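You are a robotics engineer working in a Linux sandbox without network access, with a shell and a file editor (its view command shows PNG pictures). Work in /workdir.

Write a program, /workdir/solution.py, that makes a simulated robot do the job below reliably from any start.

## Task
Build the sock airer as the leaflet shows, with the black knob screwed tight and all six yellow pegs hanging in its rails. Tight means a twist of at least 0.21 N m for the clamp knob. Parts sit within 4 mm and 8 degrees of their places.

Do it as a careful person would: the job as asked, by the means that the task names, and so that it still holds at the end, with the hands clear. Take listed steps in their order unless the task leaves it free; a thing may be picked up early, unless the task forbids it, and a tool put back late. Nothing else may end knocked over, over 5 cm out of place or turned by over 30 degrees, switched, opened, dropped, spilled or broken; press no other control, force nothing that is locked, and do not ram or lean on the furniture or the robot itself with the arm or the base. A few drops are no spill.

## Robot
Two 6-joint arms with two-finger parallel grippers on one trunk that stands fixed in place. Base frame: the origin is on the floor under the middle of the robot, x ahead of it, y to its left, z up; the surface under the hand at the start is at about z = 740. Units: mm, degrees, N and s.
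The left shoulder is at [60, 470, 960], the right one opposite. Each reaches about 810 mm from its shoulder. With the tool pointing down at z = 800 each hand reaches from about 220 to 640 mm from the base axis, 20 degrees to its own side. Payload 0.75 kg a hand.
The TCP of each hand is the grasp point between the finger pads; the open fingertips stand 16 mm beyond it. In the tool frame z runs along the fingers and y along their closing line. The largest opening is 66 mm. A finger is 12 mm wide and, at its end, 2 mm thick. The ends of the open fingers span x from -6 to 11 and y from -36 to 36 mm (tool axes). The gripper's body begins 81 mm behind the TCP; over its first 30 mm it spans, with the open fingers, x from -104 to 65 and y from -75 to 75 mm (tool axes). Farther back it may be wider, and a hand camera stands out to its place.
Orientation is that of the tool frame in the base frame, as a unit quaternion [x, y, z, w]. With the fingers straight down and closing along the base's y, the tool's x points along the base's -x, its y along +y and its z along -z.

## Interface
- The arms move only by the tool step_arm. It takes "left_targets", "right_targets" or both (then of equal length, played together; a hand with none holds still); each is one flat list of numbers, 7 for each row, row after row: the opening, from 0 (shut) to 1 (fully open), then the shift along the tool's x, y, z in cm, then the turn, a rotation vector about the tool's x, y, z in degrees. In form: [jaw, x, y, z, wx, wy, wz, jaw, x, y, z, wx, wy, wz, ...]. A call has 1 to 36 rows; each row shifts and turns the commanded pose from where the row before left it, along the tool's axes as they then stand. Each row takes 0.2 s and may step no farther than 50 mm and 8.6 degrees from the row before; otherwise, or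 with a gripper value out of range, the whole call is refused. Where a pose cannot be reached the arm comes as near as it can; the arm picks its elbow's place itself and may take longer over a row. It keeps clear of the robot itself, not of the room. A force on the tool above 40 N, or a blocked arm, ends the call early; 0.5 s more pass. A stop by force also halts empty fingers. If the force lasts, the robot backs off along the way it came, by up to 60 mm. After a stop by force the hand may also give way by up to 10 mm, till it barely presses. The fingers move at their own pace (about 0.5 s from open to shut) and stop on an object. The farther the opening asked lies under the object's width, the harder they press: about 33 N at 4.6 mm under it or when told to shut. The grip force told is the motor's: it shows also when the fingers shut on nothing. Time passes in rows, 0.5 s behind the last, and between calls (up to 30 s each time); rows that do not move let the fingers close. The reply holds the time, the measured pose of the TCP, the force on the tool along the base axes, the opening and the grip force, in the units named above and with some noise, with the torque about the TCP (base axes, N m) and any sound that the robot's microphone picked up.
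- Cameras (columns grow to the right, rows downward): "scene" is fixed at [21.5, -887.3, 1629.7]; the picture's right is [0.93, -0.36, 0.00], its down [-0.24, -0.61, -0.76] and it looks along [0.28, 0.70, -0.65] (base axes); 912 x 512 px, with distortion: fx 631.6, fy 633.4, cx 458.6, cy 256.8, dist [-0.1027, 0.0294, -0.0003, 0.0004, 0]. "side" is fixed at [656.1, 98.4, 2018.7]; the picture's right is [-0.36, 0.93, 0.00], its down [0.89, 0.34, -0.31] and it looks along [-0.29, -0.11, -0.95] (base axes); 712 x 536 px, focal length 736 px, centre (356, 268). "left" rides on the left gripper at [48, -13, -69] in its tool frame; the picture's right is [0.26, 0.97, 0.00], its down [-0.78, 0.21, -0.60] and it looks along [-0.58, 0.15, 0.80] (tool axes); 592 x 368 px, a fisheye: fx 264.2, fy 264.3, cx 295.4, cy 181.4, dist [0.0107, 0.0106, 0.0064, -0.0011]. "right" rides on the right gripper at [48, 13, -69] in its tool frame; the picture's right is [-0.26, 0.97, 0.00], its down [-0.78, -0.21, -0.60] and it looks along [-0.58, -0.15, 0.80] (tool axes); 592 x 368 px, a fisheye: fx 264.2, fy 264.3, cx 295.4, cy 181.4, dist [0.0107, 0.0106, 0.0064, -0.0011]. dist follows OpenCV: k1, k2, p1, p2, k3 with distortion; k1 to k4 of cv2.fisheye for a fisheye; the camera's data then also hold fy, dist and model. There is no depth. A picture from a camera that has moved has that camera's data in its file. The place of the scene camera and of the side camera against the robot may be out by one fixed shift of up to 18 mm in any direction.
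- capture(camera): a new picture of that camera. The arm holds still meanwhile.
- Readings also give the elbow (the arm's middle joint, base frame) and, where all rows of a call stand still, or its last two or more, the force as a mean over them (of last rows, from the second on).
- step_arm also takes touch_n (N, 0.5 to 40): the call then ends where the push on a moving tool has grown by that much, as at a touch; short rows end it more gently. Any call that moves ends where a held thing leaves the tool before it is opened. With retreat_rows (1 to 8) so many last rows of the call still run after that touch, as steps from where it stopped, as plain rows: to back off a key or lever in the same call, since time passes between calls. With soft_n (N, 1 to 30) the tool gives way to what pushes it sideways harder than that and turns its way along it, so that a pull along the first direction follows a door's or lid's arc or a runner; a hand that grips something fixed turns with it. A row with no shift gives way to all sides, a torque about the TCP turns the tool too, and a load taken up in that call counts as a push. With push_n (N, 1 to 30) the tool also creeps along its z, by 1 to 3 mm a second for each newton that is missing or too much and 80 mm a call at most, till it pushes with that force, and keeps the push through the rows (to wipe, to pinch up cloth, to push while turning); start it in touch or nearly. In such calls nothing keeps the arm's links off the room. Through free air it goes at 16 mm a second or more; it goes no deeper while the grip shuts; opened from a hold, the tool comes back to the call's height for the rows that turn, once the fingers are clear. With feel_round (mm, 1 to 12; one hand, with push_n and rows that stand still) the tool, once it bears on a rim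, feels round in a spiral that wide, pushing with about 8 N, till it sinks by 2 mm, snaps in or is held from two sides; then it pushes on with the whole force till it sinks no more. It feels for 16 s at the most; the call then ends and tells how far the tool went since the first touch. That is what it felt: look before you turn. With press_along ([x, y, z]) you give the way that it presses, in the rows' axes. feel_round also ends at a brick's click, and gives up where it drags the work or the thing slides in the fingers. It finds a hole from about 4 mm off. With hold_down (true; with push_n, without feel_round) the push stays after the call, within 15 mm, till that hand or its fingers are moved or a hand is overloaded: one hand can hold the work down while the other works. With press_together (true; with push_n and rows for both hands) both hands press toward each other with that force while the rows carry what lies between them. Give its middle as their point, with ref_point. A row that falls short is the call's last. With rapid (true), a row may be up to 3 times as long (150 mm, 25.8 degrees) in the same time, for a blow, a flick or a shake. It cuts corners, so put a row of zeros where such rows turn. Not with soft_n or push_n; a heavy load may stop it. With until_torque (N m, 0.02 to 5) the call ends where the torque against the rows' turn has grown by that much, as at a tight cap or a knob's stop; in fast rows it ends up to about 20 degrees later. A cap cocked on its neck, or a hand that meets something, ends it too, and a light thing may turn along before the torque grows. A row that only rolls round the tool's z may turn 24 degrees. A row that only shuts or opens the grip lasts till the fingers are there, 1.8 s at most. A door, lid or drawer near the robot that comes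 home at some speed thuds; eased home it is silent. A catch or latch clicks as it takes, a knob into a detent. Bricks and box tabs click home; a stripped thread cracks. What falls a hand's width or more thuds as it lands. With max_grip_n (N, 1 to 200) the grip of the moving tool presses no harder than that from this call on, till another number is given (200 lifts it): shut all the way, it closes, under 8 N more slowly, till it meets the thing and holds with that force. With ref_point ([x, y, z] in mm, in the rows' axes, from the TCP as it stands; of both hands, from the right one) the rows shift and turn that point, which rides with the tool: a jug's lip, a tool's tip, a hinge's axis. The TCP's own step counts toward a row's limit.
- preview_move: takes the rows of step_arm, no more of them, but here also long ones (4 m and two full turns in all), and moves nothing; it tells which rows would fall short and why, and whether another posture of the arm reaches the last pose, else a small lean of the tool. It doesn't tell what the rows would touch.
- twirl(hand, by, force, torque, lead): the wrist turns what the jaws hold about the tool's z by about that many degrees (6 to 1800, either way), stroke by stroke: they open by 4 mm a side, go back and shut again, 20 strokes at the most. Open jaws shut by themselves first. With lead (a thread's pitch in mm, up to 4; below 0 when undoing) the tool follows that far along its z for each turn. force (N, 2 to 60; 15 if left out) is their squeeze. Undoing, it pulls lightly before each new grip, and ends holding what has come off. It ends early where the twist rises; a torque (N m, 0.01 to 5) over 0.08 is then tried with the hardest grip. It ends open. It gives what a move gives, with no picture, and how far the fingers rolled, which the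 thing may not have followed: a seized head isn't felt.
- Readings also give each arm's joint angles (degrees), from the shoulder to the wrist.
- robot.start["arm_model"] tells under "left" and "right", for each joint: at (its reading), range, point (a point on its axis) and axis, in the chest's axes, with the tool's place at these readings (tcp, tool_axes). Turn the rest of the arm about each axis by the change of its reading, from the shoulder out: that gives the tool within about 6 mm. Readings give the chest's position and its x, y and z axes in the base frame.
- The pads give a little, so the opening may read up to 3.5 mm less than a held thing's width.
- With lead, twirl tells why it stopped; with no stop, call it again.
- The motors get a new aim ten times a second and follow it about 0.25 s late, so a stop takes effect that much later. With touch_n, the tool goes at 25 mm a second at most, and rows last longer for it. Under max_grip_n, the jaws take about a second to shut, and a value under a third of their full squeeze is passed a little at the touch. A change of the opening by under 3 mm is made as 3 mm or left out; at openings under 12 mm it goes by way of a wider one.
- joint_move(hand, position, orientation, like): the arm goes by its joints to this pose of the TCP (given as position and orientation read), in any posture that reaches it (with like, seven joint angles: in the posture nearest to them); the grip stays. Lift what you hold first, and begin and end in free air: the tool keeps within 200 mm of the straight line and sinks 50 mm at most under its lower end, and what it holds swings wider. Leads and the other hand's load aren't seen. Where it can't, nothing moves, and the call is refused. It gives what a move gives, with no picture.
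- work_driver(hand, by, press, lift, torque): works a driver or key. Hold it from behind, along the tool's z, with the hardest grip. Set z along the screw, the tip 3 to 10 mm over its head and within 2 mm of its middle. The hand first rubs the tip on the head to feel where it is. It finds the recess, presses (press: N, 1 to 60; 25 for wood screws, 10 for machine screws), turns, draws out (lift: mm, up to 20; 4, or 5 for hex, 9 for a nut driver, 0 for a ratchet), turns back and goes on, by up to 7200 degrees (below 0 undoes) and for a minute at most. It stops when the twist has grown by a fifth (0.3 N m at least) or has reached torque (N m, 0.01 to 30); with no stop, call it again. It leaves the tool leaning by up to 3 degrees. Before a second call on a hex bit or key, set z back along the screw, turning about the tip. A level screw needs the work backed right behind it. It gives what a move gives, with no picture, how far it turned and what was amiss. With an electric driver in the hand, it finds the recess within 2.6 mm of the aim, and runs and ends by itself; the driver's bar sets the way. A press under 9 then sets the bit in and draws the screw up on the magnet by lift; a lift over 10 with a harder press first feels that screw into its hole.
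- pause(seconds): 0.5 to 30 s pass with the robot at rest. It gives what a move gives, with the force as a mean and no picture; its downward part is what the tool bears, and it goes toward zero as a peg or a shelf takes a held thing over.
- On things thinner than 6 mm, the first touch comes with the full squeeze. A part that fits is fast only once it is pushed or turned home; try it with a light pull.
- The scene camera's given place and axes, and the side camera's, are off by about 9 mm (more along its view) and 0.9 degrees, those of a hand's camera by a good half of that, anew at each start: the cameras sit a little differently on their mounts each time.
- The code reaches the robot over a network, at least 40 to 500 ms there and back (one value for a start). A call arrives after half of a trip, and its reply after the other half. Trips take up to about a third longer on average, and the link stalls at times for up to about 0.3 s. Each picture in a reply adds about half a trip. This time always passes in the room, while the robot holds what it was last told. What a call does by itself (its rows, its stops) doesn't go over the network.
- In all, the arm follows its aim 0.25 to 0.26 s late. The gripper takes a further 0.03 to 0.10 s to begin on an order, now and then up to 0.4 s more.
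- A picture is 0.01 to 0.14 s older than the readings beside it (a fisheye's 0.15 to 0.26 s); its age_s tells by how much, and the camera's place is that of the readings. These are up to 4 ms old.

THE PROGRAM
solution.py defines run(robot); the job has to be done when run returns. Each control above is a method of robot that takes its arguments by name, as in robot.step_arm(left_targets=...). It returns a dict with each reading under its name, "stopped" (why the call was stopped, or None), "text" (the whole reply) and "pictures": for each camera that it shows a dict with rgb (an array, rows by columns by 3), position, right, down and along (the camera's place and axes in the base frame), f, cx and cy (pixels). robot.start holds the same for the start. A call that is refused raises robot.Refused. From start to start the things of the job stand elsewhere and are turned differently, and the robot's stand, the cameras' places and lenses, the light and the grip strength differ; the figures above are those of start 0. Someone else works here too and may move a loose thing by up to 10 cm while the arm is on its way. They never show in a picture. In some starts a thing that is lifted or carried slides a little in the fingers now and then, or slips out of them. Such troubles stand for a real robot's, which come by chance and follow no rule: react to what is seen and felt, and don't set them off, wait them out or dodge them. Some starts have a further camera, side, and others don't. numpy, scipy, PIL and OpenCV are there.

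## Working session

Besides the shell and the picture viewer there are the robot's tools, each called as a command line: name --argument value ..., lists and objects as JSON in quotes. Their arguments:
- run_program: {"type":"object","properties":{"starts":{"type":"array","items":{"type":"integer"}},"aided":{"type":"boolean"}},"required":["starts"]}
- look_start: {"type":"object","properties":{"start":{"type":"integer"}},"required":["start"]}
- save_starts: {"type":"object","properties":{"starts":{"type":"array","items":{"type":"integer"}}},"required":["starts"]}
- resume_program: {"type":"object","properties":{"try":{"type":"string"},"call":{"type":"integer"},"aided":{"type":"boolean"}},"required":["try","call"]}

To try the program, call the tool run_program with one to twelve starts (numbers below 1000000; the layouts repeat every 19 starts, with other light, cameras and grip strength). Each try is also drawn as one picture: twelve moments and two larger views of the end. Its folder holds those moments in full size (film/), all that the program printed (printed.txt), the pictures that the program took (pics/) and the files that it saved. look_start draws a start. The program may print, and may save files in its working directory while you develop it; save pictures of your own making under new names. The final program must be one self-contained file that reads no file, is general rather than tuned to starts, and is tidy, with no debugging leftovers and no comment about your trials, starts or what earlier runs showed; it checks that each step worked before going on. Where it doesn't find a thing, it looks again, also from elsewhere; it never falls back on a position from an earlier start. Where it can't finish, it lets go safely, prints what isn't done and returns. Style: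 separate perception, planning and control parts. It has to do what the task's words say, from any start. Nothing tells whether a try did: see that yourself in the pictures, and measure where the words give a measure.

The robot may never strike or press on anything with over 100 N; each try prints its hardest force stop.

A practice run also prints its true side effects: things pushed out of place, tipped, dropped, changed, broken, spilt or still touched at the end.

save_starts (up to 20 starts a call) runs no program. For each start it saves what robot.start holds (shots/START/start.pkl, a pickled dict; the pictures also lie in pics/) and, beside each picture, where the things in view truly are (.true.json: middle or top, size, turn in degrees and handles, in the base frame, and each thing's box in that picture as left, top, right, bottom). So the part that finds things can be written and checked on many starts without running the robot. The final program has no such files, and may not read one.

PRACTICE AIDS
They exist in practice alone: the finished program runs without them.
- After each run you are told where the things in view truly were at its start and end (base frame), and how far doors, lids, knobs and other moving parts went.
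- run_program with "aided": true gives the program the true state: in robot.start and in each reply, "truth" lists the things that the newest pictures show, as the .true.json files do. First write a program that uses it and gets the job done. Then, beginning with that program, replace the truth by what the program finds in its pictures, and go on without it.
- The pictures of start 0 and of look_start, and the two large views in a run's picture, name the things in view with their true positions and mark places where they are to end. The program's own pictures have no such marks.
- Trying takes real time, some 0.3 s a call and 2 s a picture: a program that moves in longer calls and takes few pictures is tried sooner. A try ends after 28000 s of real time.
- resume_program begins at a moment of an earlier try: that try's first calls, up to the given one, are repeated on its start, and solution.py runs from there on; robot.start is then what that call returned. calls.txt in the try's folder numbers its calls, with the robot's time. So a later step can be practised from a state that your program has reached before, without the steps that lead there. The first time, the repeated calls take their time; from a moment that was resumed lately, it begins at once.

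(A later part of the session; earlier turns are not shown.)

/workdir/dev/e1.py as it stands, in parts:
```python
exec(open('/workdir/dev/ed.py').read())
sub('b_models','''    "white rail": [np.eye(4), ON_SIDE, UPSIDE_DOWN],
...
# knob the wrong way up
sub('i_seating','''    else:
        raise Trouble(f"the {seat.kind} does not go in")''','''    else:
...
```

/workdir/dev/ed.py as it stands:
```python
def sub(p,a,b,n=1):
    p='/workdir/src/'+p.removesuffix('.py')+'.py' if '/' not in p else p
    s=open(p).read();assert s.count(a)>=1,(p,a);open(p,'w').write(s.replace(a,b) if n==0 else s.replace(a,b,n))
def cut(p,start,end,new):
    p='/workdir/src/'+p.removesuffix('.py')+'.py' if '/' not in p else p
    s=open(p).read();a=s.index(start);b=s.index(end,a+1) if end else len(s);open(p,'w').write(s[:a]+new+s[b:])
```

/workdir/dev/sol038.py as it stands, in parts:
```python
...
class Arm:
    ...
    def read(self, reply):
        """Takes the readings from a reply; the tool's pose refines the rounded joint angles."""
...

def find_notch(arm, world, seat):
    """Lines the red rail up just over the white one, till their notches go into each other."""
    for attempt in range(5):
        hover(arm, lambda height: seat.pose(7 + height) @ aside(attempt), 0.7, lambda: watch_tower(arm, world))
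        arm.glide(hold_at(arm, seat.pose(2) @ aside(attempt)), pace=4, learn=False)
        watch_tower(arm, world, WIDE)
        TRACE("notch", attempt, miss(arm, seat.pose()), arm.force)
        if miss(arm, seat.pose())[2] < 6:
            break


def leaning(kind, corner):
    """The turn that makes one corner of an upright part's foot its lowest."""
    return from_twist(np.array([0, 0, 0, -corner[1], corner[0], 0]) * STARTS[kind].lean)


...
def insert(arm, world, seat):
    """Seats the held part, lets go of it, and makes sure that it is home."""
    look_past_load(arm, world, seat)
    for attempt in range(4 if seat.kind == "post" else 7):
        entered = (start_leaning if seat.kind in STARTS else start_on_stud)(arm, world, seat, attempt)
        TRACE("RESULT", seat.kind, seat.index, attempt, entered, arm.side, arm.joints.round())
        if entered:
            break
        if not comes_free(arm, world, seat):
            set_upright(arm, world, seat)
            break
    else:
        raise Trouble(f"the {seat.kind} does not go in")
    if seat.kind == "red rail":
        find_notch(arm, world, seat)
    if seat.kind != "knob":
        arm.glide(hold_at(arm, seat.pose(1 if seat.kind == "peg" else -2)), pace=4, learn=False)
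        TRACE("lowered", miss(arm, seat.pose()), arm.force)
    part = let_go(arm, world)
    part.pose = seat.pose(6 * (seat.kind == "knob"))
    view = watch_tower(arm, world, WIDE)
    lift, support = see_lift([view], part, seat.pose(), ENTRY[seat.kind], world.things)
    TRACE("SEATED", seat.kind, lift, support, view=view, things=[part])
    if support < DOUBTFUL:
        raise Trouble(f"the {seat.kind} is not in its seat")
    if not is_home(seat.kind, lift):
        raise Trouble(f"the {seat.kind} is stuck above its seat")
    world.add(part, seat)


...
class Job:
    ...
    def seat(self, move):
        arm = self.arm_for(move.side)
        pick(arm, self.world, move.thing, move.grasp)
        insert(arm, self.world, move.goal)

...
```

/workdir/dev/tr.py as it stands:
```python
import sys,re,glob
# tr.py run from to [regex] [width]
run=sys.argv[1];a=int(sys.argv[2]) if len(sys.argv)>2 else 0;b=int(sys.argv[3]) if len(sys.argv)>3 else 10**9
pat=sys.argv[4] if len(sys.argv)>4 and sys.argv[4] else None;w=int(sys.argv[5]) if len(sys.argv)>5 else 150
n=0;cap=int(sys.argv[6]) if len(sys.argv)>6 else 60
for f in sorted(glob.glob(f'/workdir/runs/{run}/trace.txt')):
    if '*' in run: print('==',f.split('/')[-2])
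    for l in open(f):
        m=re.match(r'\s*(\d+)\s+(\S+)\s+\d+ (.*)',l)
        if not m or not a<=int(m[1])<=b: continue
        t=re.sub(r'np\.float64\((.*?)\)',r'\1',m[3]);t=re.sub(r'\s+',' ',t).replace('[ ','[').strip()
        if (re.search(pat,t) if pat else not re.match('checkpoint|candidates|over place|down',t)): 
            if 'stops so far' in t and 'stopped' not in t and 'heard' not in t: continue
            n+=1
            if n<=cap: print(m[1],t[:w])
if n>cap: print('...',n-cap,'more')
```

```bash
cd /workdir; cat > /tmp/e6.py <<'E'
exec(open('/workdir/dev/ed.py').read())
cut('i_seating','def find_notch','def leaning','')
sub('i_seating','''    if seat.kind == "red rail":
        find_notch(arm, world, seat)
''','')
E
python /tmp/e6.py; for s in 68 59; do python dev/tr.py 038_start$s 284 325 'look at|TROUBLE|direct disc|still' 260 8; grep stock runs/038_start$s/trace.txt | grep -o "^ *[0-9]* \|('disc', [^)]*)" | tr '\n' ' '; echo; done; python dev/tr.py 038_start55 60 104 'look at|TROUBLE|relay|down|gripped' 200 10;  grep stock runs/038_start55/trace.txt | grep -o "^ *[0-9]* \|('knob', [^)]*)" | tr '\n' ' '; python dev/tr.py 038_start55 549 590 'TROUBLE|relay|free|direct|RETHINK|stock' 200 24
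```

```text
285 still there [('peg block', 0.69), ('post block', 0.8), ('peg', 0.77), ('peg', 0.69), ('cover', 0.53), ('knob', 0.73), ('peg', 0.69), ('disc', 0.75), ('peg', 0.73), ('peg', 0.73), ('peg', 0.75)]
285 direct disc 5 [567.8 412.68] 5.23 left
288 look at disc 0.09 [-6.57 9.87 0.11 0.01 0. 0. ] [v050]
288 TROUBLE the disc is not where it was ['step', 'add_part', 'seat', 'pick', 'grip', 'look_at']
324 still there [('peg block', 0.69), ('post block', 0.81), ('peg', 0.77), ('peg', 0.7), ('cover', 0.53), ('knob', 0.74), ('peg', 0.68), ('disc', 0.13), ('peg', 0.74), ('peg', 0.72), ('peg', 0.78)]
324 direct disc 5 [643.25 389.5 ] 9.51 left
  37  ('disc', [309.0, 87.0, 745.0], 7, 1.0)  285  ('disc', [568.0, 413.0, 746.0], -94, 1.0)  324  ('disc', [643.0, 389.0, 745.0], 14, 1.0)  667  
285 still there [('peg block', 0.72), ('post block', 0.79), ('peg', 0.78), ('peg', 0.7), ('peg', 0.71), ('cover', 0.61), ('knob', 0.8), ('disc', 0.78), ('peg', 0.78), ('peg', 0.73), ('peg', 0.76)]
285 direct disc 5 [330.96 308.29] 5.72 left
288 look at disc 0.04 [13.26 -6.16 -0. 0.01 0. 0. ] [v051]
288 TROUBLE the disc is not where it was ['step', 'add_part', 'seat', 'pick', 'grip', 'look_at']
  37  ('disc', [331.0, 123.0, 745.0], 7, 1.0)  285  ('disc', [331.0, 308.0, 745.0], -126, 1.0)  326  ('disc', [300.0, 385.0, 745.0], 7, 1.0)  664  
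65 down [-0.41 1.16 2.75 0.14 -0.05 0.03]
69 look at knob 0.32 [0.12 0.28 0.26 -0.03 0.02 -0. ] [v006]
69 TROUBLE the knob is not where it was ['step', 'place_base', 'set_aside', 'relay', 'put_down', 'look_at']
  37  ('knob', [326.0, 0.0, 751.0], 0, 1.0)  105  ('knob', [569.0, -352.0, 751.0], 0, 1.0)  583   638  549 direct peg 7 [390.97 -329.97] inf left
549 relay for peg 7 [390.97 -329.97] inf None None
549 free peg [] []
549 RETHINK there is little room
549 direct peg 7 [390.97 -329.97] inf left
549 relay for peg 7 [390.97 -329.97] inf None None
549 free peg [] []
549 RETHINK there is little room
549 direct peg 7 [390.97 -329.97] inf left
549 relay for peg 7 [390.97 -329.97] inf None None
549 free peg [] []
549 RETHINK there is little room
549 direct peg 7 [390.97 -329.97] inf left
549 relay for peg 7 [390.97 -329.97] inf None None
549 free peg [] []
549 TROUBLE no way to take the peg ['step', 'add_part', 'free']
583 stock [0, 1, 2, 3, 4, 5, 6, 8, 9, 10, 11, 12] [] [('peg', [390.0, -330.0, 772.0], 121, 1.0)]
583 direct peg 7 [390.3 -330.31] 16.62 right
583 relay for peg 7 [390.3 -330.31] 15.90 right [474. -342.]
```

```bash
cd /workdir; grep -l "slipped out\|has slid\|not to be seen in the fingers" runs/0[23]*_*/trace.txt | while read f; do n=$(grep -n -m1 "TROUBLE.*\(slipped out\|has slid\|seen in the fingers\)" $f | cut -d: -f1); [ -z "$n" ] && continue; echo "== $f"; head -$n $f | grep -E "direct|relay for|says" | tail -3 | cut -c1-190; sed -n ${n}p $f | cut -c1-200; k=$(sed -n ${n}p $f | grep -oE "the (peg|hub|post|disc|knob|white rail|red rail)" | head -1 | cut -c5-); tail -n +$n $f | grep -m1 stock | grep -oE "stock \[[^]]*\] \[[^]]*\]|\('$k', [^)]*\)" | tr '\n' ' ' | cut -c1-330; echo; done 2>&1 | tail -60
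```

```text
== runs/024_start2/trace.txt
 176  404.3   58 direct hub 2 [ 578.26 -293.21] 6.63 right 
 184  428.6   58 says step_arm ['heard: thud', 'stopped in row 27 (right hand): the held thing left the tool; the commanded pose is now the measured one'] 
 185  429.3   58 says joint_move ['stopped (right hand): the held thing left the tool; the commanded pose is now the measured one'] 
 185  429.3   58 TROUBLE the hub has slipped out of the fingers ['    unhindered(arm.follow(path[1:], 22 if arm.load else 36, learn=False))', '  File "solution.py", line 1621, in follow', '  File "sol
stock ['peg'] [('red rail', [442.0, 189.0, 749.0] ('hub', [470.0, 101.0, 746.0], 51, 1.0) 

== runs/033_start29/trace.txt
 257  632.8   85 direct white rail 3 [545.7  190.84] 18.35 left 
 257  632.8   86 relay for white rail 3 [545.7  190.84] 14.13 left [348. 132.] 
 268  660.0   86 says step_arm ['stopped in row 11 (left hand): the held thing left the tool; the commanded pose is now the measured one'] 
 269  660.9   86 TROUBLE the white rail has slipped out of the fingers ['step', 'add_part', 'relay', 'put_down', 'travel_to', 'follow', 'play'] 
stock [0, 1, 2] [] ('white rail', [455.0, 185.0, 749.0], 27, 1.0) 

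== runs/034_start49/trace.txt
 111  280.4   67 relay for peg 9 [ 280.18 -132.56] 13.64 left [540. 360.] 
 128  321.8   68 direct post 1 [ 501.38 -125.3 ] 11.39 right 
 128  321.8   70 relay for post 1 [ 501.38 -125.3 ] 26.87 right [432.  30.] 
 136  344.5   70 TROUBLE the post has slipped out of the fingers ['step', 'add_part', 'seat', 'pick', 'glide', 'follow', 'play'] 
stock [] ['post'] 

== runs/037_start49/trace.txt
 183  410.5   59 direct white rail 3 [414.79 315.19] 5.36 left 
 206  455.3   61 direct red rail 4 [434.81 231.54] 7.87 left 
 215  478.5   62 says step_arm ['stopped in row 7 (left hand): the held thing left the tool; the commanded pose is now the measured one'] 
 216  479.3   62 TROUBLE the red rail has slipped out of the fingers ['step', 'add_part', 'seat', 'insert', 'look_past_load', 'travel_to', 'follow', 'play', 'check_hold'] 
stock [0, 1, 2, 3] [] ('red rail', [470.0, 268.0, 749.0], 4, 1.0) 

== runs/038_start60/trace.txt
 127  306.9   52 relay for peg 9 [554.92 -49.63] 18.15 left [570. 306.] 
 143  349.6   53 direct hub 2 [ 539.23 -121.02] 8.63 right 
 152  374.0   54 says step_arm ['stopped in row 5 (right hand): the held thing left the tool; the commanded pose is now the measured one'] 
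 153  374.8   54 TROUBLE the hub has slipped out of the fingers ['step', 'add_part', 'seat', 'insert', 'look_past_load', 'travel_to', 'follow', 'play', 'check_hold'] 
stock [0, 1] [] ('hub', [519.0, -89.0, 746.0], -4, 1.0) 
```

```bash
cd /workdir; cat src/b_models.py | sed -n 1,400p
```

```text
# ======================================================================================
# Models of the things
# ======================================================================================

class Shape:
    """A thing's solids (boxes and upright drums) and sample points along its edges.

    Each edge sample has a direction and the normals of the two faces that meet there.
    """

    def __init__(self, colour, step=4.0):
        self.colour, self.step = colour, step
        self.solids = []
        self.edges = np.zeros((0, 4, 3))
        self.hollow = np.zeros(0, bool)

    def looks(self):
        """The colour names that pictures may give to it."""
        return {"wood": ("wood", "plain"), "plain": ("plain", "black"), "black": ("black", "plain")}.get(self.colour, (self.colour,))

    def _add(self, points, direction, first, second, hollow=False):
        samples = np.stack(np.broadcast_arrays(points, direction, first, second), 1)
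        self.edges = np.concatenate([self.edges, samples])
        self.hollow = np.concatenate([self.hollow, np.full(len(samples), hollow)])

    def line(self, a, b, first, second, hollow=False, step=None):
        a, b = np.array(a, float), np.array(b, float)
        count = max(2, round(length(b - a) / (step or self.step)))
        along = (np.arange(count)[:, None] + 1) / (count + 1)
        self._add(a + (b - a) * along, unit(b - a), first, second, hollow)

    def rim(self, centre, hx, hy, facing, hollow=False, corner=0.0):
        """A level rectangle on a face that looks up (facing 1) or down (-1)."""
        out, step = (-1, 2.0) if hollow else (1, None)
        for s in (1, -1):
            for along, across in (((hx - corner) * X, s * hy * Y), ((hy - corner) * Y, s * hx * X)):
                self.line(centre + across - along, centre + across + along,
                          facing * Z, out * unit(across), hollow, step)

    def ring(self, radius, z, facing, hollow=False):
        angles = np.linspace(0, 2 * np.pi, max(16, round(6.3 * radius / self.step)), endpoint=False)
        out = np.stack([np.cos(angles), np.sin(angles), 0 * angles], 1)
        self._add(out * radius + z * Z, np.cross(Z, out), facing * Z, -out if hollow else out, hollow)

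    def uprights(self, hx, hy, z0, z1, x=0.0):
        for sx, sy in itertools.product((1, -1), repeat=2):
            self.line([x + sx * hx, sy * hy, z0], [x + sx * hx, sy * hy, z1], sx * X, sy * Y)

    def solid(self, hx, hy, z0, z1, x=0.0, is_round=False):
        self.solids.append((np.array([x, 0, (z0 + z1) / 2]), np.array([hx, hy, (z1 - z0) / 2]), is_round))

    def box(self, hx, hy, z0, z1, x=0.0, corner=0.0):
        self.solid(hx, hy, z0, z1, x)
        self.rim(np.array([x, 0, z1]), hx, hy, 1, corner=corner)
        self.rim(np.array([x, 0, z0]), hx, hy, -1, corner=corner)
        if corner < 4:
            self.uprights(hx - 0.2 * corner, hy - 0.2 * corner, z0, z1, x)

    def drum(self, radius, z0, z1):
        self.solid(radius, radius, z0, z1, is_round=True)
        self.ring(radius, z1, 1)
        self.ring(radius, z0, -1)

    def slot(self, x, y, hx, hy, z0, z1):
        """A rectangular hole through the thing."""
        self.rim(np.array([x, y, z1]), hx, hy, 1, hollow=True)
        self.rim(np.array([x, y, z0]), hx, hy, -1, hollow=True)

    def corners(self):
        signs = np.array(list(itertools.product((-1, 1), repeat=3)))
        return np.concatenate([centre + half * signs for centre, half, _ in self.solids])

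    def middle(self):
        return (self.corners.min(0) + self.corners.max(0)) / 2

    def radius(self):
        return length(self.corners - self.middle).max()

    def distance(self, points):
        """Signed distance of points, given in the shape's frame, from its surface."""
        nearest = np.full(points.shape[:-1], np.inf)
        for centre, half, is_round in self.solids:
            beyond = np.abs(points - centre) - half
            if is_round:
                beyond[..., 0], beyond[..., 1] = length((points - centre)[..., :2]) - half[0], -np.inf
            nearest = np.minimum(nearest, length(np.maximum(beyond, 0)) + np.minimum(beyond.max(-1), 0))
        return nearest

    def cloud(self, step, low, high):
        """Points of a regular grid whose distance from the surface lies between two bounds."""
        reach = np.floor((self.corners.max(0) - self.middle + max(high, 0)) / step)
        grid = np.stack(np.meshgrid(*(np.arange(-n, n + 1) * step for n in reach)), -1).reshape(-1, 3) + self.middle
        distance = self.distance(grid)
        return grid[(distance >= low) & (distance <= high)]

    def outline_from(self, eye):
        """Edge samples, with the sides of the drums as they appear from `eye`."""
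        sides = Shape(self.colour, self.step / 2)
        for centre, half, is_round in self.solids:
            distance = length(eye[:2] - centre[:2])
            if is_round and half[2] > 8 and distance > 1.5 * half[0]:
                towards = unit((eye - centre) * [1, 1, 0])
                cosine = half[0] / distance
                for s in (1, -1):
                    out = cosine * towards + s * np.sqrt(1 - cosine ** 2) * np.cross(Z, towards)
                    foot = centre + out * half[0]
                    sides.line(foot - Z * half[2], foot + Z * half[2], towards, -towards)
        return np.concatenate([self.edges, sides.edges]), np.concatenate([self.hollow, sides.hollow])


BASE_RADIUS, PLATE_TOP, SOCKET_TOP, POST_SEAT = 70.0, 14.0, 50.0, 16.0
POST_SHOULDER, SPIGOT_TOP, STUD_TOP = 150.0, 180.0, 202.0
HUB_HEIGHT, RAIL_HEIGHT, DISC_HEIGHT, KNOB_HEIGHT, PEG_STEM = 12.0, 18.0, 10.0, 22.0, 50.0
PEG_HOLES = {"white rail": (-112.3, -62.2, 62.2, 112.3), "red rail": (-85.2, 85.2)}


def rail_shape(name, colour, half_length, bridge):
    rail = Shape(colour)
    arm = (half_length - 13.2) / 2
    for s in (1, -1):
        rail.box(arm, 12.45, 0, RAIL_HEIGHT, x=s * (13.2 + arm))
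        for z, facing in zip(bridge, (-Z, Z)):
            rail.line([-13, s * 12.45, z], [13, s * 12.45, z], facing, s * Y)
    rail.solid(13.2, 12.45, *bridge)
    rail.slot(0, 0, 6.2, 6.2, *bridge)
    for x in PEG_HOLES[name]:
        rail.slot(x, 0, 6.4, 5.4, 0, RAIL_HEIGHT)
    return rail


def make_shapes():
    base = Shape("plain", 5.0)
    base.drum(BASE_RADIUS - 0.5, 1.9, PLATE_TOP)
    base.solid(16, 16, PLATE_TOP, SOCKET_TOP)
    base.rim(SOCKET_TOP * Z, 16, 16, 1, corner=2)
    base.rim(SOCKET_TOP * Z, 9.2, 9.2, 1, hollow=True)
    base.uprights(15.7, 15.7, 16, SOCKET_TOP - 2)

    post = Shape("plain", 3.0)
    post.box(8.9, 8.9, 0, POST_SHOULDER + 0.3)
    post.solid(5.9, 5.9, POST_SHOULDER, SPIGOT_TOP)
    post.uprights(5.9, 5.9, POST_SHOULDER, SPIGOT_TOP - 2)
    post.rim((SPIGOT_TOP - 1.7) * Z, 5.9, 5.9, 1)
    post.solid(4, 4, SPIGOT_TOP, STUD_TOP, is_round=True)
    post.ring(3.8, STUD_TOP, 1)

    hub = Shape("blue")
    hub.box(27, 27, 0, HUB_HEIGHT, corner=6)
    hub.slot(0, 0, 6.15, 6.15, 0, HUB_HEIGHT)

    disc = Shape("blue", 3.0)
    disc.drum(24.7, 0, DISC_HEIGHT)
    disc.ring(4.7, DISC_HEIGHT, 1, hollow=True)
    disc.ring(4.7, 0, -1, hollow=True)

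    knob = Shape("black", 2.5)
    knob.drum(15.2, 0, KNOB_HEIGHT)

    peg = Shape("yellow", 2.5)
    peg.solid(5.9, 4.95, 0, PEG_STEM)
    peg.uprights(5.9, 4.95, 0, PEG_STEM)
    peg.rim(0 * Z, 5.9, 4.95, -1)
    peg.box(9.95, 9, PEG_STEM, 64.3, corner=2)

    post_block = Shape("wood", 5.0)
    post_block.box(35, 35, 0, 40, corner=2)

    peg_block = Shape("wood", 6.0)
    peg_block.box(72, 48, 0, 36, corner=2)
    for x, y in itertools.product((-52, 0, 52), (-28, 28)):
        peg_block.rim(np.array([x, y, 36]), 6.5, 6.5, 1, hollow=True)

    cover = Shape("clear")
    cover.drum(27.5, 0, 106)

    return {"base": base, "post": post, "hub": hub, "disc": disc, "knob": knob, "peg": peg,
            "white rail": rail_shape("white rail", "plain", 127.2, (0, 9)),
            "red rail": rail_shape("red rail", "red", 100.0, (9, RAIL_HEIGHT)),
            "post block": post_block, "peg block": peg_block, "cover": cover}


SHAPES = make_shapes()
ON_SIDE, ON_END, UPSIDE_DOWN = turn("x", 90), turn("y", 90), turn("x", 180)
WAYS_TO_REST = {
    "post": [np.eye(4), ON_SIDE],
    "hub": [np.eye(4), ON_SIDE],
    "white rail": [np.eye(4), ON_END, ON_END.T, ON_SIDE],
    "red rail": [np.eye(4), ON_END, ON_END.T, ON_SIDE],
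    "disc": [np.eye(4), ON_SIDE],
    "knob": [np.eye(4), ON_SIDE],
    "peg": [np.eye(4), turn("x", 85.4), turn("y", 85.4), UPSIDE_DOWN],
}
TURN_SYMMETRY = {"base": 4, "post": 4, "hub": 4, "post block": 4, "disc": 24, "knob": 24, "cover": 24}


def resting_poses(kind):
    """The ways a thing can rest on the table, with its middle over the origin."""
    shape, poses = SHAPES[kind], []
    for attitude in WAYS_TO_REST.get(kind, [np.eye(4)]):
        x, y, _ = carry(attitude, shape.middle[None])[0]
        lowest = carry(attitude, shape.edges[:, 0])[:, 2].min() - (1.9 if kind == "base" else 0)
        poses.append(shift(-x, -y, TABLE_Z - lowest) @ attitude)
    return poses


def symmetries(kind):
    """The turns about its own axis that leave a thing looking the same."""
    return turn("z", np.arange(0, 360, 360 / TURN_SYMMETRY.get(kind, 2)))


class Thing:
    """One thing in the room, with its pose in the base frame.

    Where it cannot be gripped squarely, the closing fingers are left to turn it by `skew`.
    """

    def __init__(self, kind, pose):
        self.kind, self.shape, self.pose, self.skew = kind, SHAPES[kind], pose, 0

    def pose_in_grip(self):
        return shift(*self.middle()) @ turn("z", self.skew) @ shift(*-self.middle()) @ self.pose

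    def middle(self):
        return carry(self.pose, self.shape.middle[None])[0]

    def turned_over(self):
        """Its pose after half a turn about its own x axis."""
        return self.pose @ shift(*self.shape.middle) @ UPSIDE_DOWN @ shift(*-self.shape.middle)

    def lowest(self):
        return carry(self.pose, self.shape.edges[:, 0])[:, 2].min()

    def hulls(self):
        """For each solid, points whose convex hull is that solid."""
        for centre, half, is_round in self.shape.solids:
            flat = carry(turn("z", np.arange(0, 360, 30)), X[None])[:, 0] if is_round else [X + Y, X - Y, Y - X, -X - Y]
            yield carry(self.pose, centre + half * np.concatenate([np.array(flat) + Z, np.array(flat) - Z]))

    def around(self, point, radius):
        """A copy of the thing that has only the edges near a point."""
        part, near = copy.copy(self), length(carry(self.pose, self.shape.edges[:, 0]) - point) < radius
        part.shape = copy.copy(self.shape)
        part.shape.edges, part.shape.hollow = self.shape.edges[near], self.shape.hollow[near]
        return part

    def distance(self, points):
        return self.shape.distance((points - self.pose[:3, 3]) @ self.pose[:3, :3])


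def make_airer():
    """The parts in the leaflet's order, placed in the frame of the airer's base."""
    hub = POST_SEAT + POST_SHOULDER
    rails = {"white rail": shift(z=hub + HUB_HEIGHT), "red rail": shift(z=hub + HUB_HEIGHT) @ turn("z", 90)}
    disc = hub + HUB_HEIGHT + RAIL_HEIGHT
    stack = {"base": np.eye(4), "post": shift(z=POST_SEAT), "hub": shift(z=hub), **rails,
             "disc": shift(z=disc), "knob": shift(z=disc + DISC_HEIGHT)}
    pegs = [Thing("peg", pose @ shift(x, 0, RAIL_HEIGHT - PEG_STEM)) for name, pose in rails.items() for x in PEG_HOLES[name]]
    return [Thing(kind, pose) for kind, pose in stack.items()] + pegs


AIRER = make_airer()
KIT = [part.kind for part in AIRER]
POST, KNOB = KIT.index("post"), KIT.index("knob")
HOLDERS = [None, 0, 1, 1, 1, 1, 1, 3, 3, 3, 3, 4, 4]
# How far above its seat a part first meets its counterpart.
ENTRY = {"post": 34, "hub": 52, "white rail": 40, "red rail": 31, "disc": 22, "knob": 12, "peg": 50}
PAD = np.array([3.8, 0.0, 11.0])
SQUARE, ROUND = turn("z", np.arange(0, 360, 90)), turn("z", np.arange(0, 360, 15))


def within_holder(index):
    """The pose of a part of the airer in the frame of the part that takes it."""
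    return inverse(AIRER[HOLDERS[index]].pose) @ AIRER[index].pose


def finger_section(z, opening, inner, outer):
    """Corners of a cut through the finger on the tool's +y side."""
    back = 16 - z
    return [[x, opening / 2 + y, z] for x in (-1.5 - 0.352 * back, 9 + 0.2 * back) for y in (inner, outer)]


def finger_hulls(opening):
    """Convex pieces that together cover both fingers, in the tool frame."""
    blade = finger_section(16, opening, 0, 2) + finger_section(-35, opening, 4.8, 24)
    root = finger_section(-35, opening, 4, 38) + finger_section(-67, opening, 7, 38)
    return [np.array(piece) * [1, s, 1] for piece in (blade, root) for s in (1, -1)]


def finger_outline(opening, eye):
    """Points and directions of the fingers' edges that stand out as seen from `eye`."""
    edges = Shape("black", 2.0)
    for s in (1, -1):
        tip, knuckle = (np.array(finger_section(z, opening, 0.095 * (16 - z), 2 + 0.433 * (16 - z))) * [1, s, 1]
                        for z in (12, -18))
        edges.line(tip[3], knuckle[3], Z, Z)
        if opening > 25 and opening / 2 - s * eye[1] > 12:
            edges.line(tip[0], tip[0] + 1.55 * (knuckle[0] - tip[0]), Z, Z)
            edges.line([-1, s * opening / 2, 16], [7, s * opening / 2, 16], Z, Z, step=1.3)
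    return edges.edges[:, 0], edges.edges[:, 1]
```

```bash
cd /workdir; cat src/c_vision.py; sed -n 1,100p src/a_geometry.py
```

```text
# ======================================================================================
# Perception: pictures, and fitting the things' edges to them
# ======================================================================================

class View:
    """One picture of a hand camera, with the joint readings and the opening at that moment."""

    def __init__(self, picture, model, joints, opening):
        self.image = picture["rgb"].astype(np.float32)
        self.focal = np.array([picture["f"], picture["fy"]])
        self.centre = np.array([picture["cx"], picture["cy"]])
        self.lens = np.array(picture["dist"])
        self.model, self.joints, self.opening = model, joints, opening
        self.place()
        self.mask_fingers()

    def place(self, correction=(0, 0, 0, 0, 0, 0)):
        """Puts the camera where the arm's model has it, apart from a small correction."""
        self.camera = self.model.camera(self.joints) @ from_twist(np.array(correction, float))
        self.tool = self.camera @ inverse(self.model.mount())

    def mask_fingers(self):
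        """Marks the pixels that show the fingers or lie outside the lens's circle."""
        rim = np.ones(self.image.shape[:2], np.uint8)
        cv2.circle(rim, tuple(int(c) for c in self.centre), 287, 0, -1)
        rim[:4] = rim[-4:] = rim[:, :4] = rim[:, -4:] = 1
        self.hidden = (rim > 0) | self.covered_by(carry(self.tool, hull) for hull in finger_hulls(self.opening))

    def covered_by(self, hulls):
        """The pixels in or next to the outlines of convex sets of points."""
        mask = np.zeros(self.image.shape[:2], np.uint8)
        steps = np.linspace(0, 1, 8, endpoint=False)[:, None]
        for hull in hulls:
            points = carry(inverse(self.camera), hull)
            if points[:, 2].max() > 2:
                points[:, 2] = np.maximum(points[:, 2], 2)
                flat = (points[:, :2] / points[:, 2:]).astype(np.float32)
                corners = unit(points[cv2.convexHull(flat, returnPoints=False)[:, 0]])
                border = corners[:, None] * (1 - steps) + np.roll(corners, -1, 0)[:, None] * steps
                cv2.fillPoly(mask, [np.round(self.pixels(border.reshape(-1, 3))).astype(np.int32)], 1)
        return cv2.dilate(mask, np.ones((7, 7), np.uint8)) > 0

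    def _stretch(self, angle):
        k, square = self.lens.astype(angle.dtype), angle * angle
        return 1 + square * (k[0] + square * (k[1] + square * (k[2] + square * k[3])))

    def pixels(self, points):
        """Pixels of points given in the camera's frame."""
        radius = np.hypot(points[..., 0], points[..., 1]) + 1e-6
        angle = np.arctan2(radius, points[..., 2])
        return points[..., :2] * (angle * self._stretch(angle) / radius)[..., None] * self.focal + self.centre

    def project(self, points):
        return self.pixels(carry(inverse(self.camera), points))

    def rays(self, pixels):
        """Directions, in the camera's frame, that belong to pixels."""
        flat = (pixels - self.centre) / self.focal
        angle = radius = length(flat) + 1e-9
        for _ in range(6):
            angle = radius / self._stretch(angle)
        return np.concatenate([flat * (np.sin(angle) / radius)[..., None], np.cos(angle)[..., None]], -1)

    def cells(self, pixels):
        """Row and column indices of pixels; those outside fall on the hidden border."""
        height, width = self.hidden.shape
        cells = np.clip(pixels + 0.5, 0, [width - 1, height - 1]).astype(int)
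        return cells[..., 1], cells[..., 0]

    def contrast_across(self, pixels, normals, reach):
        """Colour contrast along short lines across an edge: offsets, and one row for each line."""
        offsets = np.arange(-reach - 1, reach + 1.01, 0.5)
        lines = pixels[:, None] + normals[:, None] * offsets[:, None]
        colours = 0
        for side in (-1, 0, 1):
            at = (lines + side * normals[:, None, ::-1] * [1, -1]).astype(np.float32)
            colours += cv2.remap(self.image, at, None, cv2.INTER_CUBIC, borderMode=cv2.BORDER_REPLICATE) / 3
        change = length(colours[:, 4:] - colours[:, :-4])
        return offsets[2:-2], change / (colours[:, 2:-2].mean(-1) + 40) * 160

    def edge_maps(self):
        """For each of eight directions, how clear an edge across it lies near each pixel."""
        logs = np.log(cv2.GaussianBlur(self.image, (0, 0), 1.0) + 40)
        slopes = np.stack([cv2.Sobel(logs, cv2.CV_32F, *order, scale=2) for order in ((1, 0), (0, 1))], -1)
        across = [length(slopes @ way) for way in turn("z", np.arange(8) * 22.5)[:, :2, 0].astype(np.float32)]
        maps = (cv2.dilate(np.clip(across[k] - 2 * across[k - 4], 0, 1), np.ones((3, 3))) for k in range(8))
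        return np.where(self.hidden, 0.2, [cv2.GaussianBlur(edges, (0, 0), 1.2) for edges in maps])


def blocked(eye, points, thing, margin):
    """Which of the points the thing, grown by `margin`, hides from `eye`."""
    eye, points = carry(inverse(thing.pose), eye[None])[0], carry(inverse(thing.pose), points)
    way = points - eye + 1e-9
    hit = np.zeros(len(points), bool)
    for centre, half, is_round in thing.shape.solids:
        ends = (centre - eye + np.array([[[-1]], [[1]]]) * (half + margin)) / way
        enter, leave = ends.min(0).max(1), ends.max(0).min(1)
        if is_round:
            a, b = (way[:, :2] ** 2).sum(1), way[:, :2] @ (eye - centre)[:2]
            root = np.sqrt(np.maximum(b * b - a * (length((eye - centre)[:2]) ** 2 - (half[0] + margin) ** 2), 0))
            enter, leave = np.maximum(enter, (-b - root) / a), np.minimum(leave, (-b + root) / a)
        hit |= (enter < leave) & (enter < 1) & (leave > 0)
    return hit


class EdgeSamples:
    """Points on model edges as one view should show them, and where it does show edges."""

    def __init__(self, view, frame, points, directions, spacing):
        self.view, self.points = view, points
        local = carry(frame, points)
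        self.pixels = view.pixels(local)
        tangents = (view.pixels(carry(frame, points + 0.1 * directions)) - self.pixels) / 0.1
        self.normals = unit(tangents)[:, ::-1] * [-1, 1]
        self.worth = np.minimum(length(tangents) * spacing / 3, 1)
        self.weights = self.worth

    @classmethod
    def of(cls, view, thing, others):
        """The edges of the thing that neither it, the fingers nor the other things hide."""
        eye = view.camera[:3, 3]
        own_eye = carry(inverse(thing.pose), eye[None])[0]
        edges, hollow = thing.shape.outline_from(own_eye)
        sight = own_eye - edges[:, 0]
        facing = (unit(sight)[:, None] * edges[:, 2:]).sum(-1)
        thin = (facing.min(1) > 0) & (facing.min(1) < length(sight) / 900)
        keep = np.where(hollow, facing[:, 0] > 0.15, (facing.max(1) > 0.05) & ~thin)
        edges = edges[keep]
        world = carry(thing.pose, edges[:, 0])
        keep = ~view.hidden[view.cells(view.project(world))] & ~blocked(eye, world, thing, -0.6)
        for other in others:
            if other is not thing and keep.any() and may_overlap(eye, thing, other):
                keep &= ~blocked(eye, world + unit(eye - world) * 3, other, 0.8)
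        return cls(view, inverse(view.camera) @ thing.pose, edges[keep, 0], edges[keep, 1], thing.shape.step)

    def match(self, spread, share=0.0):
        """Takes for each sample the best edge within some `spread` pixels that has a share of the top contrast."""
        offsets, contrast = self.view.contrast_across(self.pixels, self.normals, max(3, round(2.5 * spread)))
        inner = contrast[:, 1:-1]
        peaks = (inner >= contrast[:, :-2]) & (inner > contrast[:, 2:]) & (inner > np.maximum(9, share * inner.max(1, keepdims=True)))
        merit = peaks * np.sqrt(inner) * np.exp(-offsets[1:-1] ** 2 / (2 * spread ** 2))
        best, rows = merit.argmax(1) + 1, np.arange(len(merit))
        a, b, c = (contrast[rows, best + k] for k in (-1, 0, 1))
        self.offsets = offsets[best] + 0.25 * (a - c) / np.minimum(a - 2 * b + c, -1e-6)
        self.found = self.pixels + self.normals * self.offsets[:, None]
        self.weights = self.worth * (merit.max(1) > 0) * np.minimum(b / 35, 1)
        return self

    def linearise(self, frame):
        """Misfits in pixels, and their slopes for a twist of the points in their own frame."""
        local = carry(frame, self.points)
        pixels = self.view.pixels(local)
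        moved = self.view.pixels(local + 0.01 * frame[:3, :3].T[:, None])
        slopes = ((moved - pixels) * self.normals).sum(-1).T / 0.01
        return pixels, np.hstack([slopes, np.radians(np.cross(self.points, slopes))])

    def equations(self, frame, spread):
        """Robust normal equations for a twist of the points in their own frame."""
        pixels, slopes = self.linearise(frame)
        misfit = ((pixels - self.found) * self.normals).sum(1)
        weighted = slopes * (self.weights / (1 + (2 * misfit / spread) ** 2) / spread ** 2)[:, None]
        return weighted.T @ slopes, weighted.T @ misfit

    def support(self):
        """How much of the outline the picture bears out, and how much it could."""
        borne_out = np.sqrt(self.weights * self.worth) * np.exp(-self.offsets ** 2 / 0.9)
        return np.array([borne_out.sum(), self.worth.sum()])


def may_overlap(eye, a, b):
    """Whether two things can overlap in a picture taken from `eye`."""
    sights = [thing.middle() - eye for thing in (a, b)]
    sizes = [min(1, thing.shape.radius / length(sight)) for thing, sight in zip((a, b), sights)]
    return angle_between(*sights) < np.degrees(np.arcsin(sizes).sum())


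def likely_moves(views, things, screens, frame, bounds):
    """A few unlike moves of the things together, each a bounded twist in `frame`, that lay their edges on the pictures' edges."""
    moves = frame @ from_twist(np.random.default_rng(0).uniform(-1, 1, (7000, 6)) * bounds) @ inverse(frame)
    scores = np.zeros(len(moves))
    for view in views:
        maps, seen_moves = view.edge_maps(), (inverse(view.camera) @ moves).astype(np.float32)
        for thing in things:
            samples = EdgeSamples.of(view, thing, [*things, *screens])
            some = slice(None, None, len(samples.points) // 110 + 1)
            cells = view.cells(view.pixels(carry(seen_moves, carry(thing.pose, samples.points[some]).astype(np.float32))))
            directions = np.round(heading(samples.normals[some]) / 22.5).astype(int) % 8
            scores += maps[(directions, *cells)] @ samples.worth[some] * some.step
    corners, chosen = carry(moves, np.concatenate([carry(thing.pose, thing.shape.corners[::5]) for thing in things])), []
    for _ in range(4):
        chosen.append(scores.argmax())
        scores[length(corners - corners[chosen[-1]]).max(1) < 4] = -1
    return moves[chosen]


def freedom(thing, frame, spreads):
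    """The thing's own twists that stand for one standard deviation along each axis of `frame`."""
    return adjoint(inverse(thing.pose) @ frame) * np.asarray(spreads, float)


def lying_freedom(thing, mm, degrees):
    """Freedom of a thing that rests on the table."""
    return freedom(thing, shift(*thing.middle()), [mm, mm, 0, 0, 0, degrees])


ARM_SPREADS = np.array([1.5, 1.5, 1.5, 3, 3, 3, 8, 8, 10, 3, 3, 6, 0.4, 0.4, 0.4])
VIEW_SPREADS = np.array([0.6, 0.6, 0.6, 0.12, 0.12, 0.12])
STILL = np.zeros(6)


def error_slopes(pose_now, model):
    """Twists of `pose_now()` for one standard deviation of each of the arm's errors."""
    errors, before, slopes = model.errors, inverse(pose_now()), []
    for nudge in 0.01 * np.diag(ARM_SPREADS):
        model.errors = errors + nudge
        slopes.append(before @ pose_now())
    model.errors = errors
    return to_twist(np.array(slopes)).T / 0.01


def adjust(views, loose, schedule, joined=None, screens=(), view_spreads=VIEW_SPREADS, calibrate=False):
    """Moves things, and the cameras a little, till the things' edges lie on those in the pictures.

    `loose` maps things to their own freedom, `joined` some of them to one that they share, and
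    `screens` only hide. `schedule` gives the search widths in pixels. With `calibrate` the arms' errors
    are fitted too, helped by the fingers' outline. Returns the support for each thing.
    """
    models = list(dict.fromkeys(view.model for view in views)) if calibrate else []
    joined, columns, size = joined or {}, {}, 0
    for item in [*views, *loose, *models, "shared"]:
        width = 15 if item in models else 6
        columns[item], size = np.arange(size, size + width), size + width
    x = np.zeros(size)
    for model in models:
        x[columns[model]] = model.errors / ARM_SPREADS
    first_poses = {thing: thing.pose for thing in loose}
    things = list(loose)

    def settle():
        for model in models:
            model.errors = x[columns[model]] * ARM_SPREADS
        for view in views if view_spreads.any() else ():
            view.place(x[columns[view]] * view_spreads)
        for thing, twists in loose.items():
            together = from_twist(joined[thing] @ x[columns["shared"]]) if thing in joined else np.eye(4)
            thing.pose = first_poses[thing] @ together @ from_twist(twists @ x[columns[thing]])

    def add(samples, frame, spread, *blocks):
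        matrix, vector = samples.equations(frame, spread)
        index = np.concatenate([columns[item] for item, _ in blocks])
        slopes = np.hstack([slope for _, slope in blocks])
        normal[np.ix_(index, index)] += slopes.T @ matrix @ slopes
        gradient[index] += slopes.T @ vector

    settle()
    for spread in schedule:
        seen = {(view, thing): EdgeSamples.of(view, thing, [*things, *screens]) for view in views for thing in things}
        seen = {key: samples.match(spread) for key, samples in seen.items() if len(samples.points) > 3}
        fingers, arm_slopes = {}, {}
        for view in views if calibrate else ():
            view.mask_fingers()
            mount = view.model.mount()
            outline = finger_outline(view.opening, mount[:3, 3])
            fingers[view] = EdgeSamples(view, inverse(mount), *outline, 2.0).match(2 * spread - 1, share=0.7)
            arm_slopes[view] = error_slopes(lambda v=view: v.model.camera(v.joints), view.model)
        for _ in range(2):
            normal, gradient = np.eye(size), x.copy()
            for (view, thing), samples in seen.items():
                frame = inverse(view.camera) @ thing.pose
                from_camera = -adjoint(inverse(frame))
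                blocks = [(view, from_camera * view_spreads), (thing, loose[thing])]
                blocks += [("shared", joined[thing])] if thing in joined else []
                blocks += [(view.model, from_camera @ arm_slopes[view])] if calibrate else []
                add(samples, frame, spread, *blocks)
            for view, samples in fingers.items():
                mount = view.model.mount()
                add(samples, inverse(mount), 2 * spread - 1, (view.model, -adjoint(mount) @ np.diag(ARM_SPREADS)[9:]))
            x -= np.linalg.solve(normal, gradient)
            settle()
    support = {thing: np.array([0.0, 3.0]) for thing in things}
    for (_, thing), samples in seen.items():
        support[thing] += samples.support()
    return {thing: found / possible for thing, (found, possible) in support.items()}
"""Builds the sock airer with two arms, guided by the two hand cameras.

Parts of this file: geometry and kinematics, models of the things, perception, planning,
control, and the job itself. Lengths are in mm, angles in degrees, poses are 4 x 4 matrices.
"""
import collections
import copy
import functools
import heapq
import itertools

import cv2
import numpy as np
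from scipy import ndimage
from scipy.optimize import linear_sum_assignment
from scipy.spatial.transform import Rotation

# ======================================================================================
# Geometry and kinematics
# ======================================================================================

X, Y, Z = np.eye(3)
TABLE_Z = 740.0
SIDES = ("left", "right")


def shift(x=0.0, y=0.0, z=0.0):
    """Pure translation; the arguments may be arrays."""
    x, y, z = np.broadcast_arrays(x, y, z)
    pose = np.tile(np.eye(4), x.shape + (1, 1))
    pose[..., :3, 3] = np.stack([x, y, z], -1)
    return pose


def turn(axis, degrees):
    """Pure rotation about "x", "y" or "z"; the angle may be an array."""
    angle = np.radians(degrees)
    i, j = {"x": (1, 2), "y": (2, 0), "z": (0, 1)}[axis]
    pose = np.tile(np.eye(4), np.shape(angle) + (1, 1))
    pose[..., i, i] = pose[..., j, j] = np.cos(angle)
    pose[..., j, i] = np.sin(angle)
    pose[..., i, j] = -np.sin(angle)
    return pose


def pose_of(rotation, position):
    pose = shift(*np.moveaxis(position, -1, 0))
    pose[..., :3, :3] = rotation
    return pose


def inverse(pose):
    result = np.zeros_like(pose)
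    result[..., :3, :3] = np.swapaxes(pose[..., :3, :3], -1, -2)
    result[..., :3, 3:] = -result[..., :3, :3] @ pose[..., :3, 3:]
    result[..., 3, 3] = 1.0
    return result


def carry(pose, points):
    """Points (n x 3) as seen from outside the frame or frames `pose`."""
    return points @ np.swapaxes(pose[..., :3, :3], -1, -2) + pose[..., None, :3, 3]


def from_twist(twist):
    """Pose from a shift and a rotation vector."""
    return pose_of(Rotation.from_rotvec(twist[..., 3:], degrees=True).as_matrix(), twist[..., :3])


def to_twist(pose):
    rotation = Rotation.from_matrix(pose[..., :3, :3]).as_rotvec(degrees=True)
    return np.concatenate([pose[..., :3, 3], rotation], -1)


def adjoint(pose):
    """Matrix that turns a twist in the frame `pose` into the same twist in the outer frame."""
    rotation = pose[:3, :3]
    lever = np.radians(np.cross(pose[:3, 3], rotation.T).T)
    return np.block([[rotation, lever], [np.zeros((3, 3)), rotation]])


def length(vectors):
    return np.linalg.norm(vectors, axis=-1)


def unit(vectors):
    return vectors / (length(vectors)[..., None] + 1e-12)


def heading(direction):
    return np.degrees(np.arctan2(direction[..., 1], direction[..., 0]))


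def angle_between(a, b):
    return np.degrees(np.arccos(np.clip((unit(a) * unit(b)).sum(-1), -1, 1)))


def gap(a, b):
    """Distance and angle between two poses."""
    twist = to_twist(inverse(a) @ b)
```

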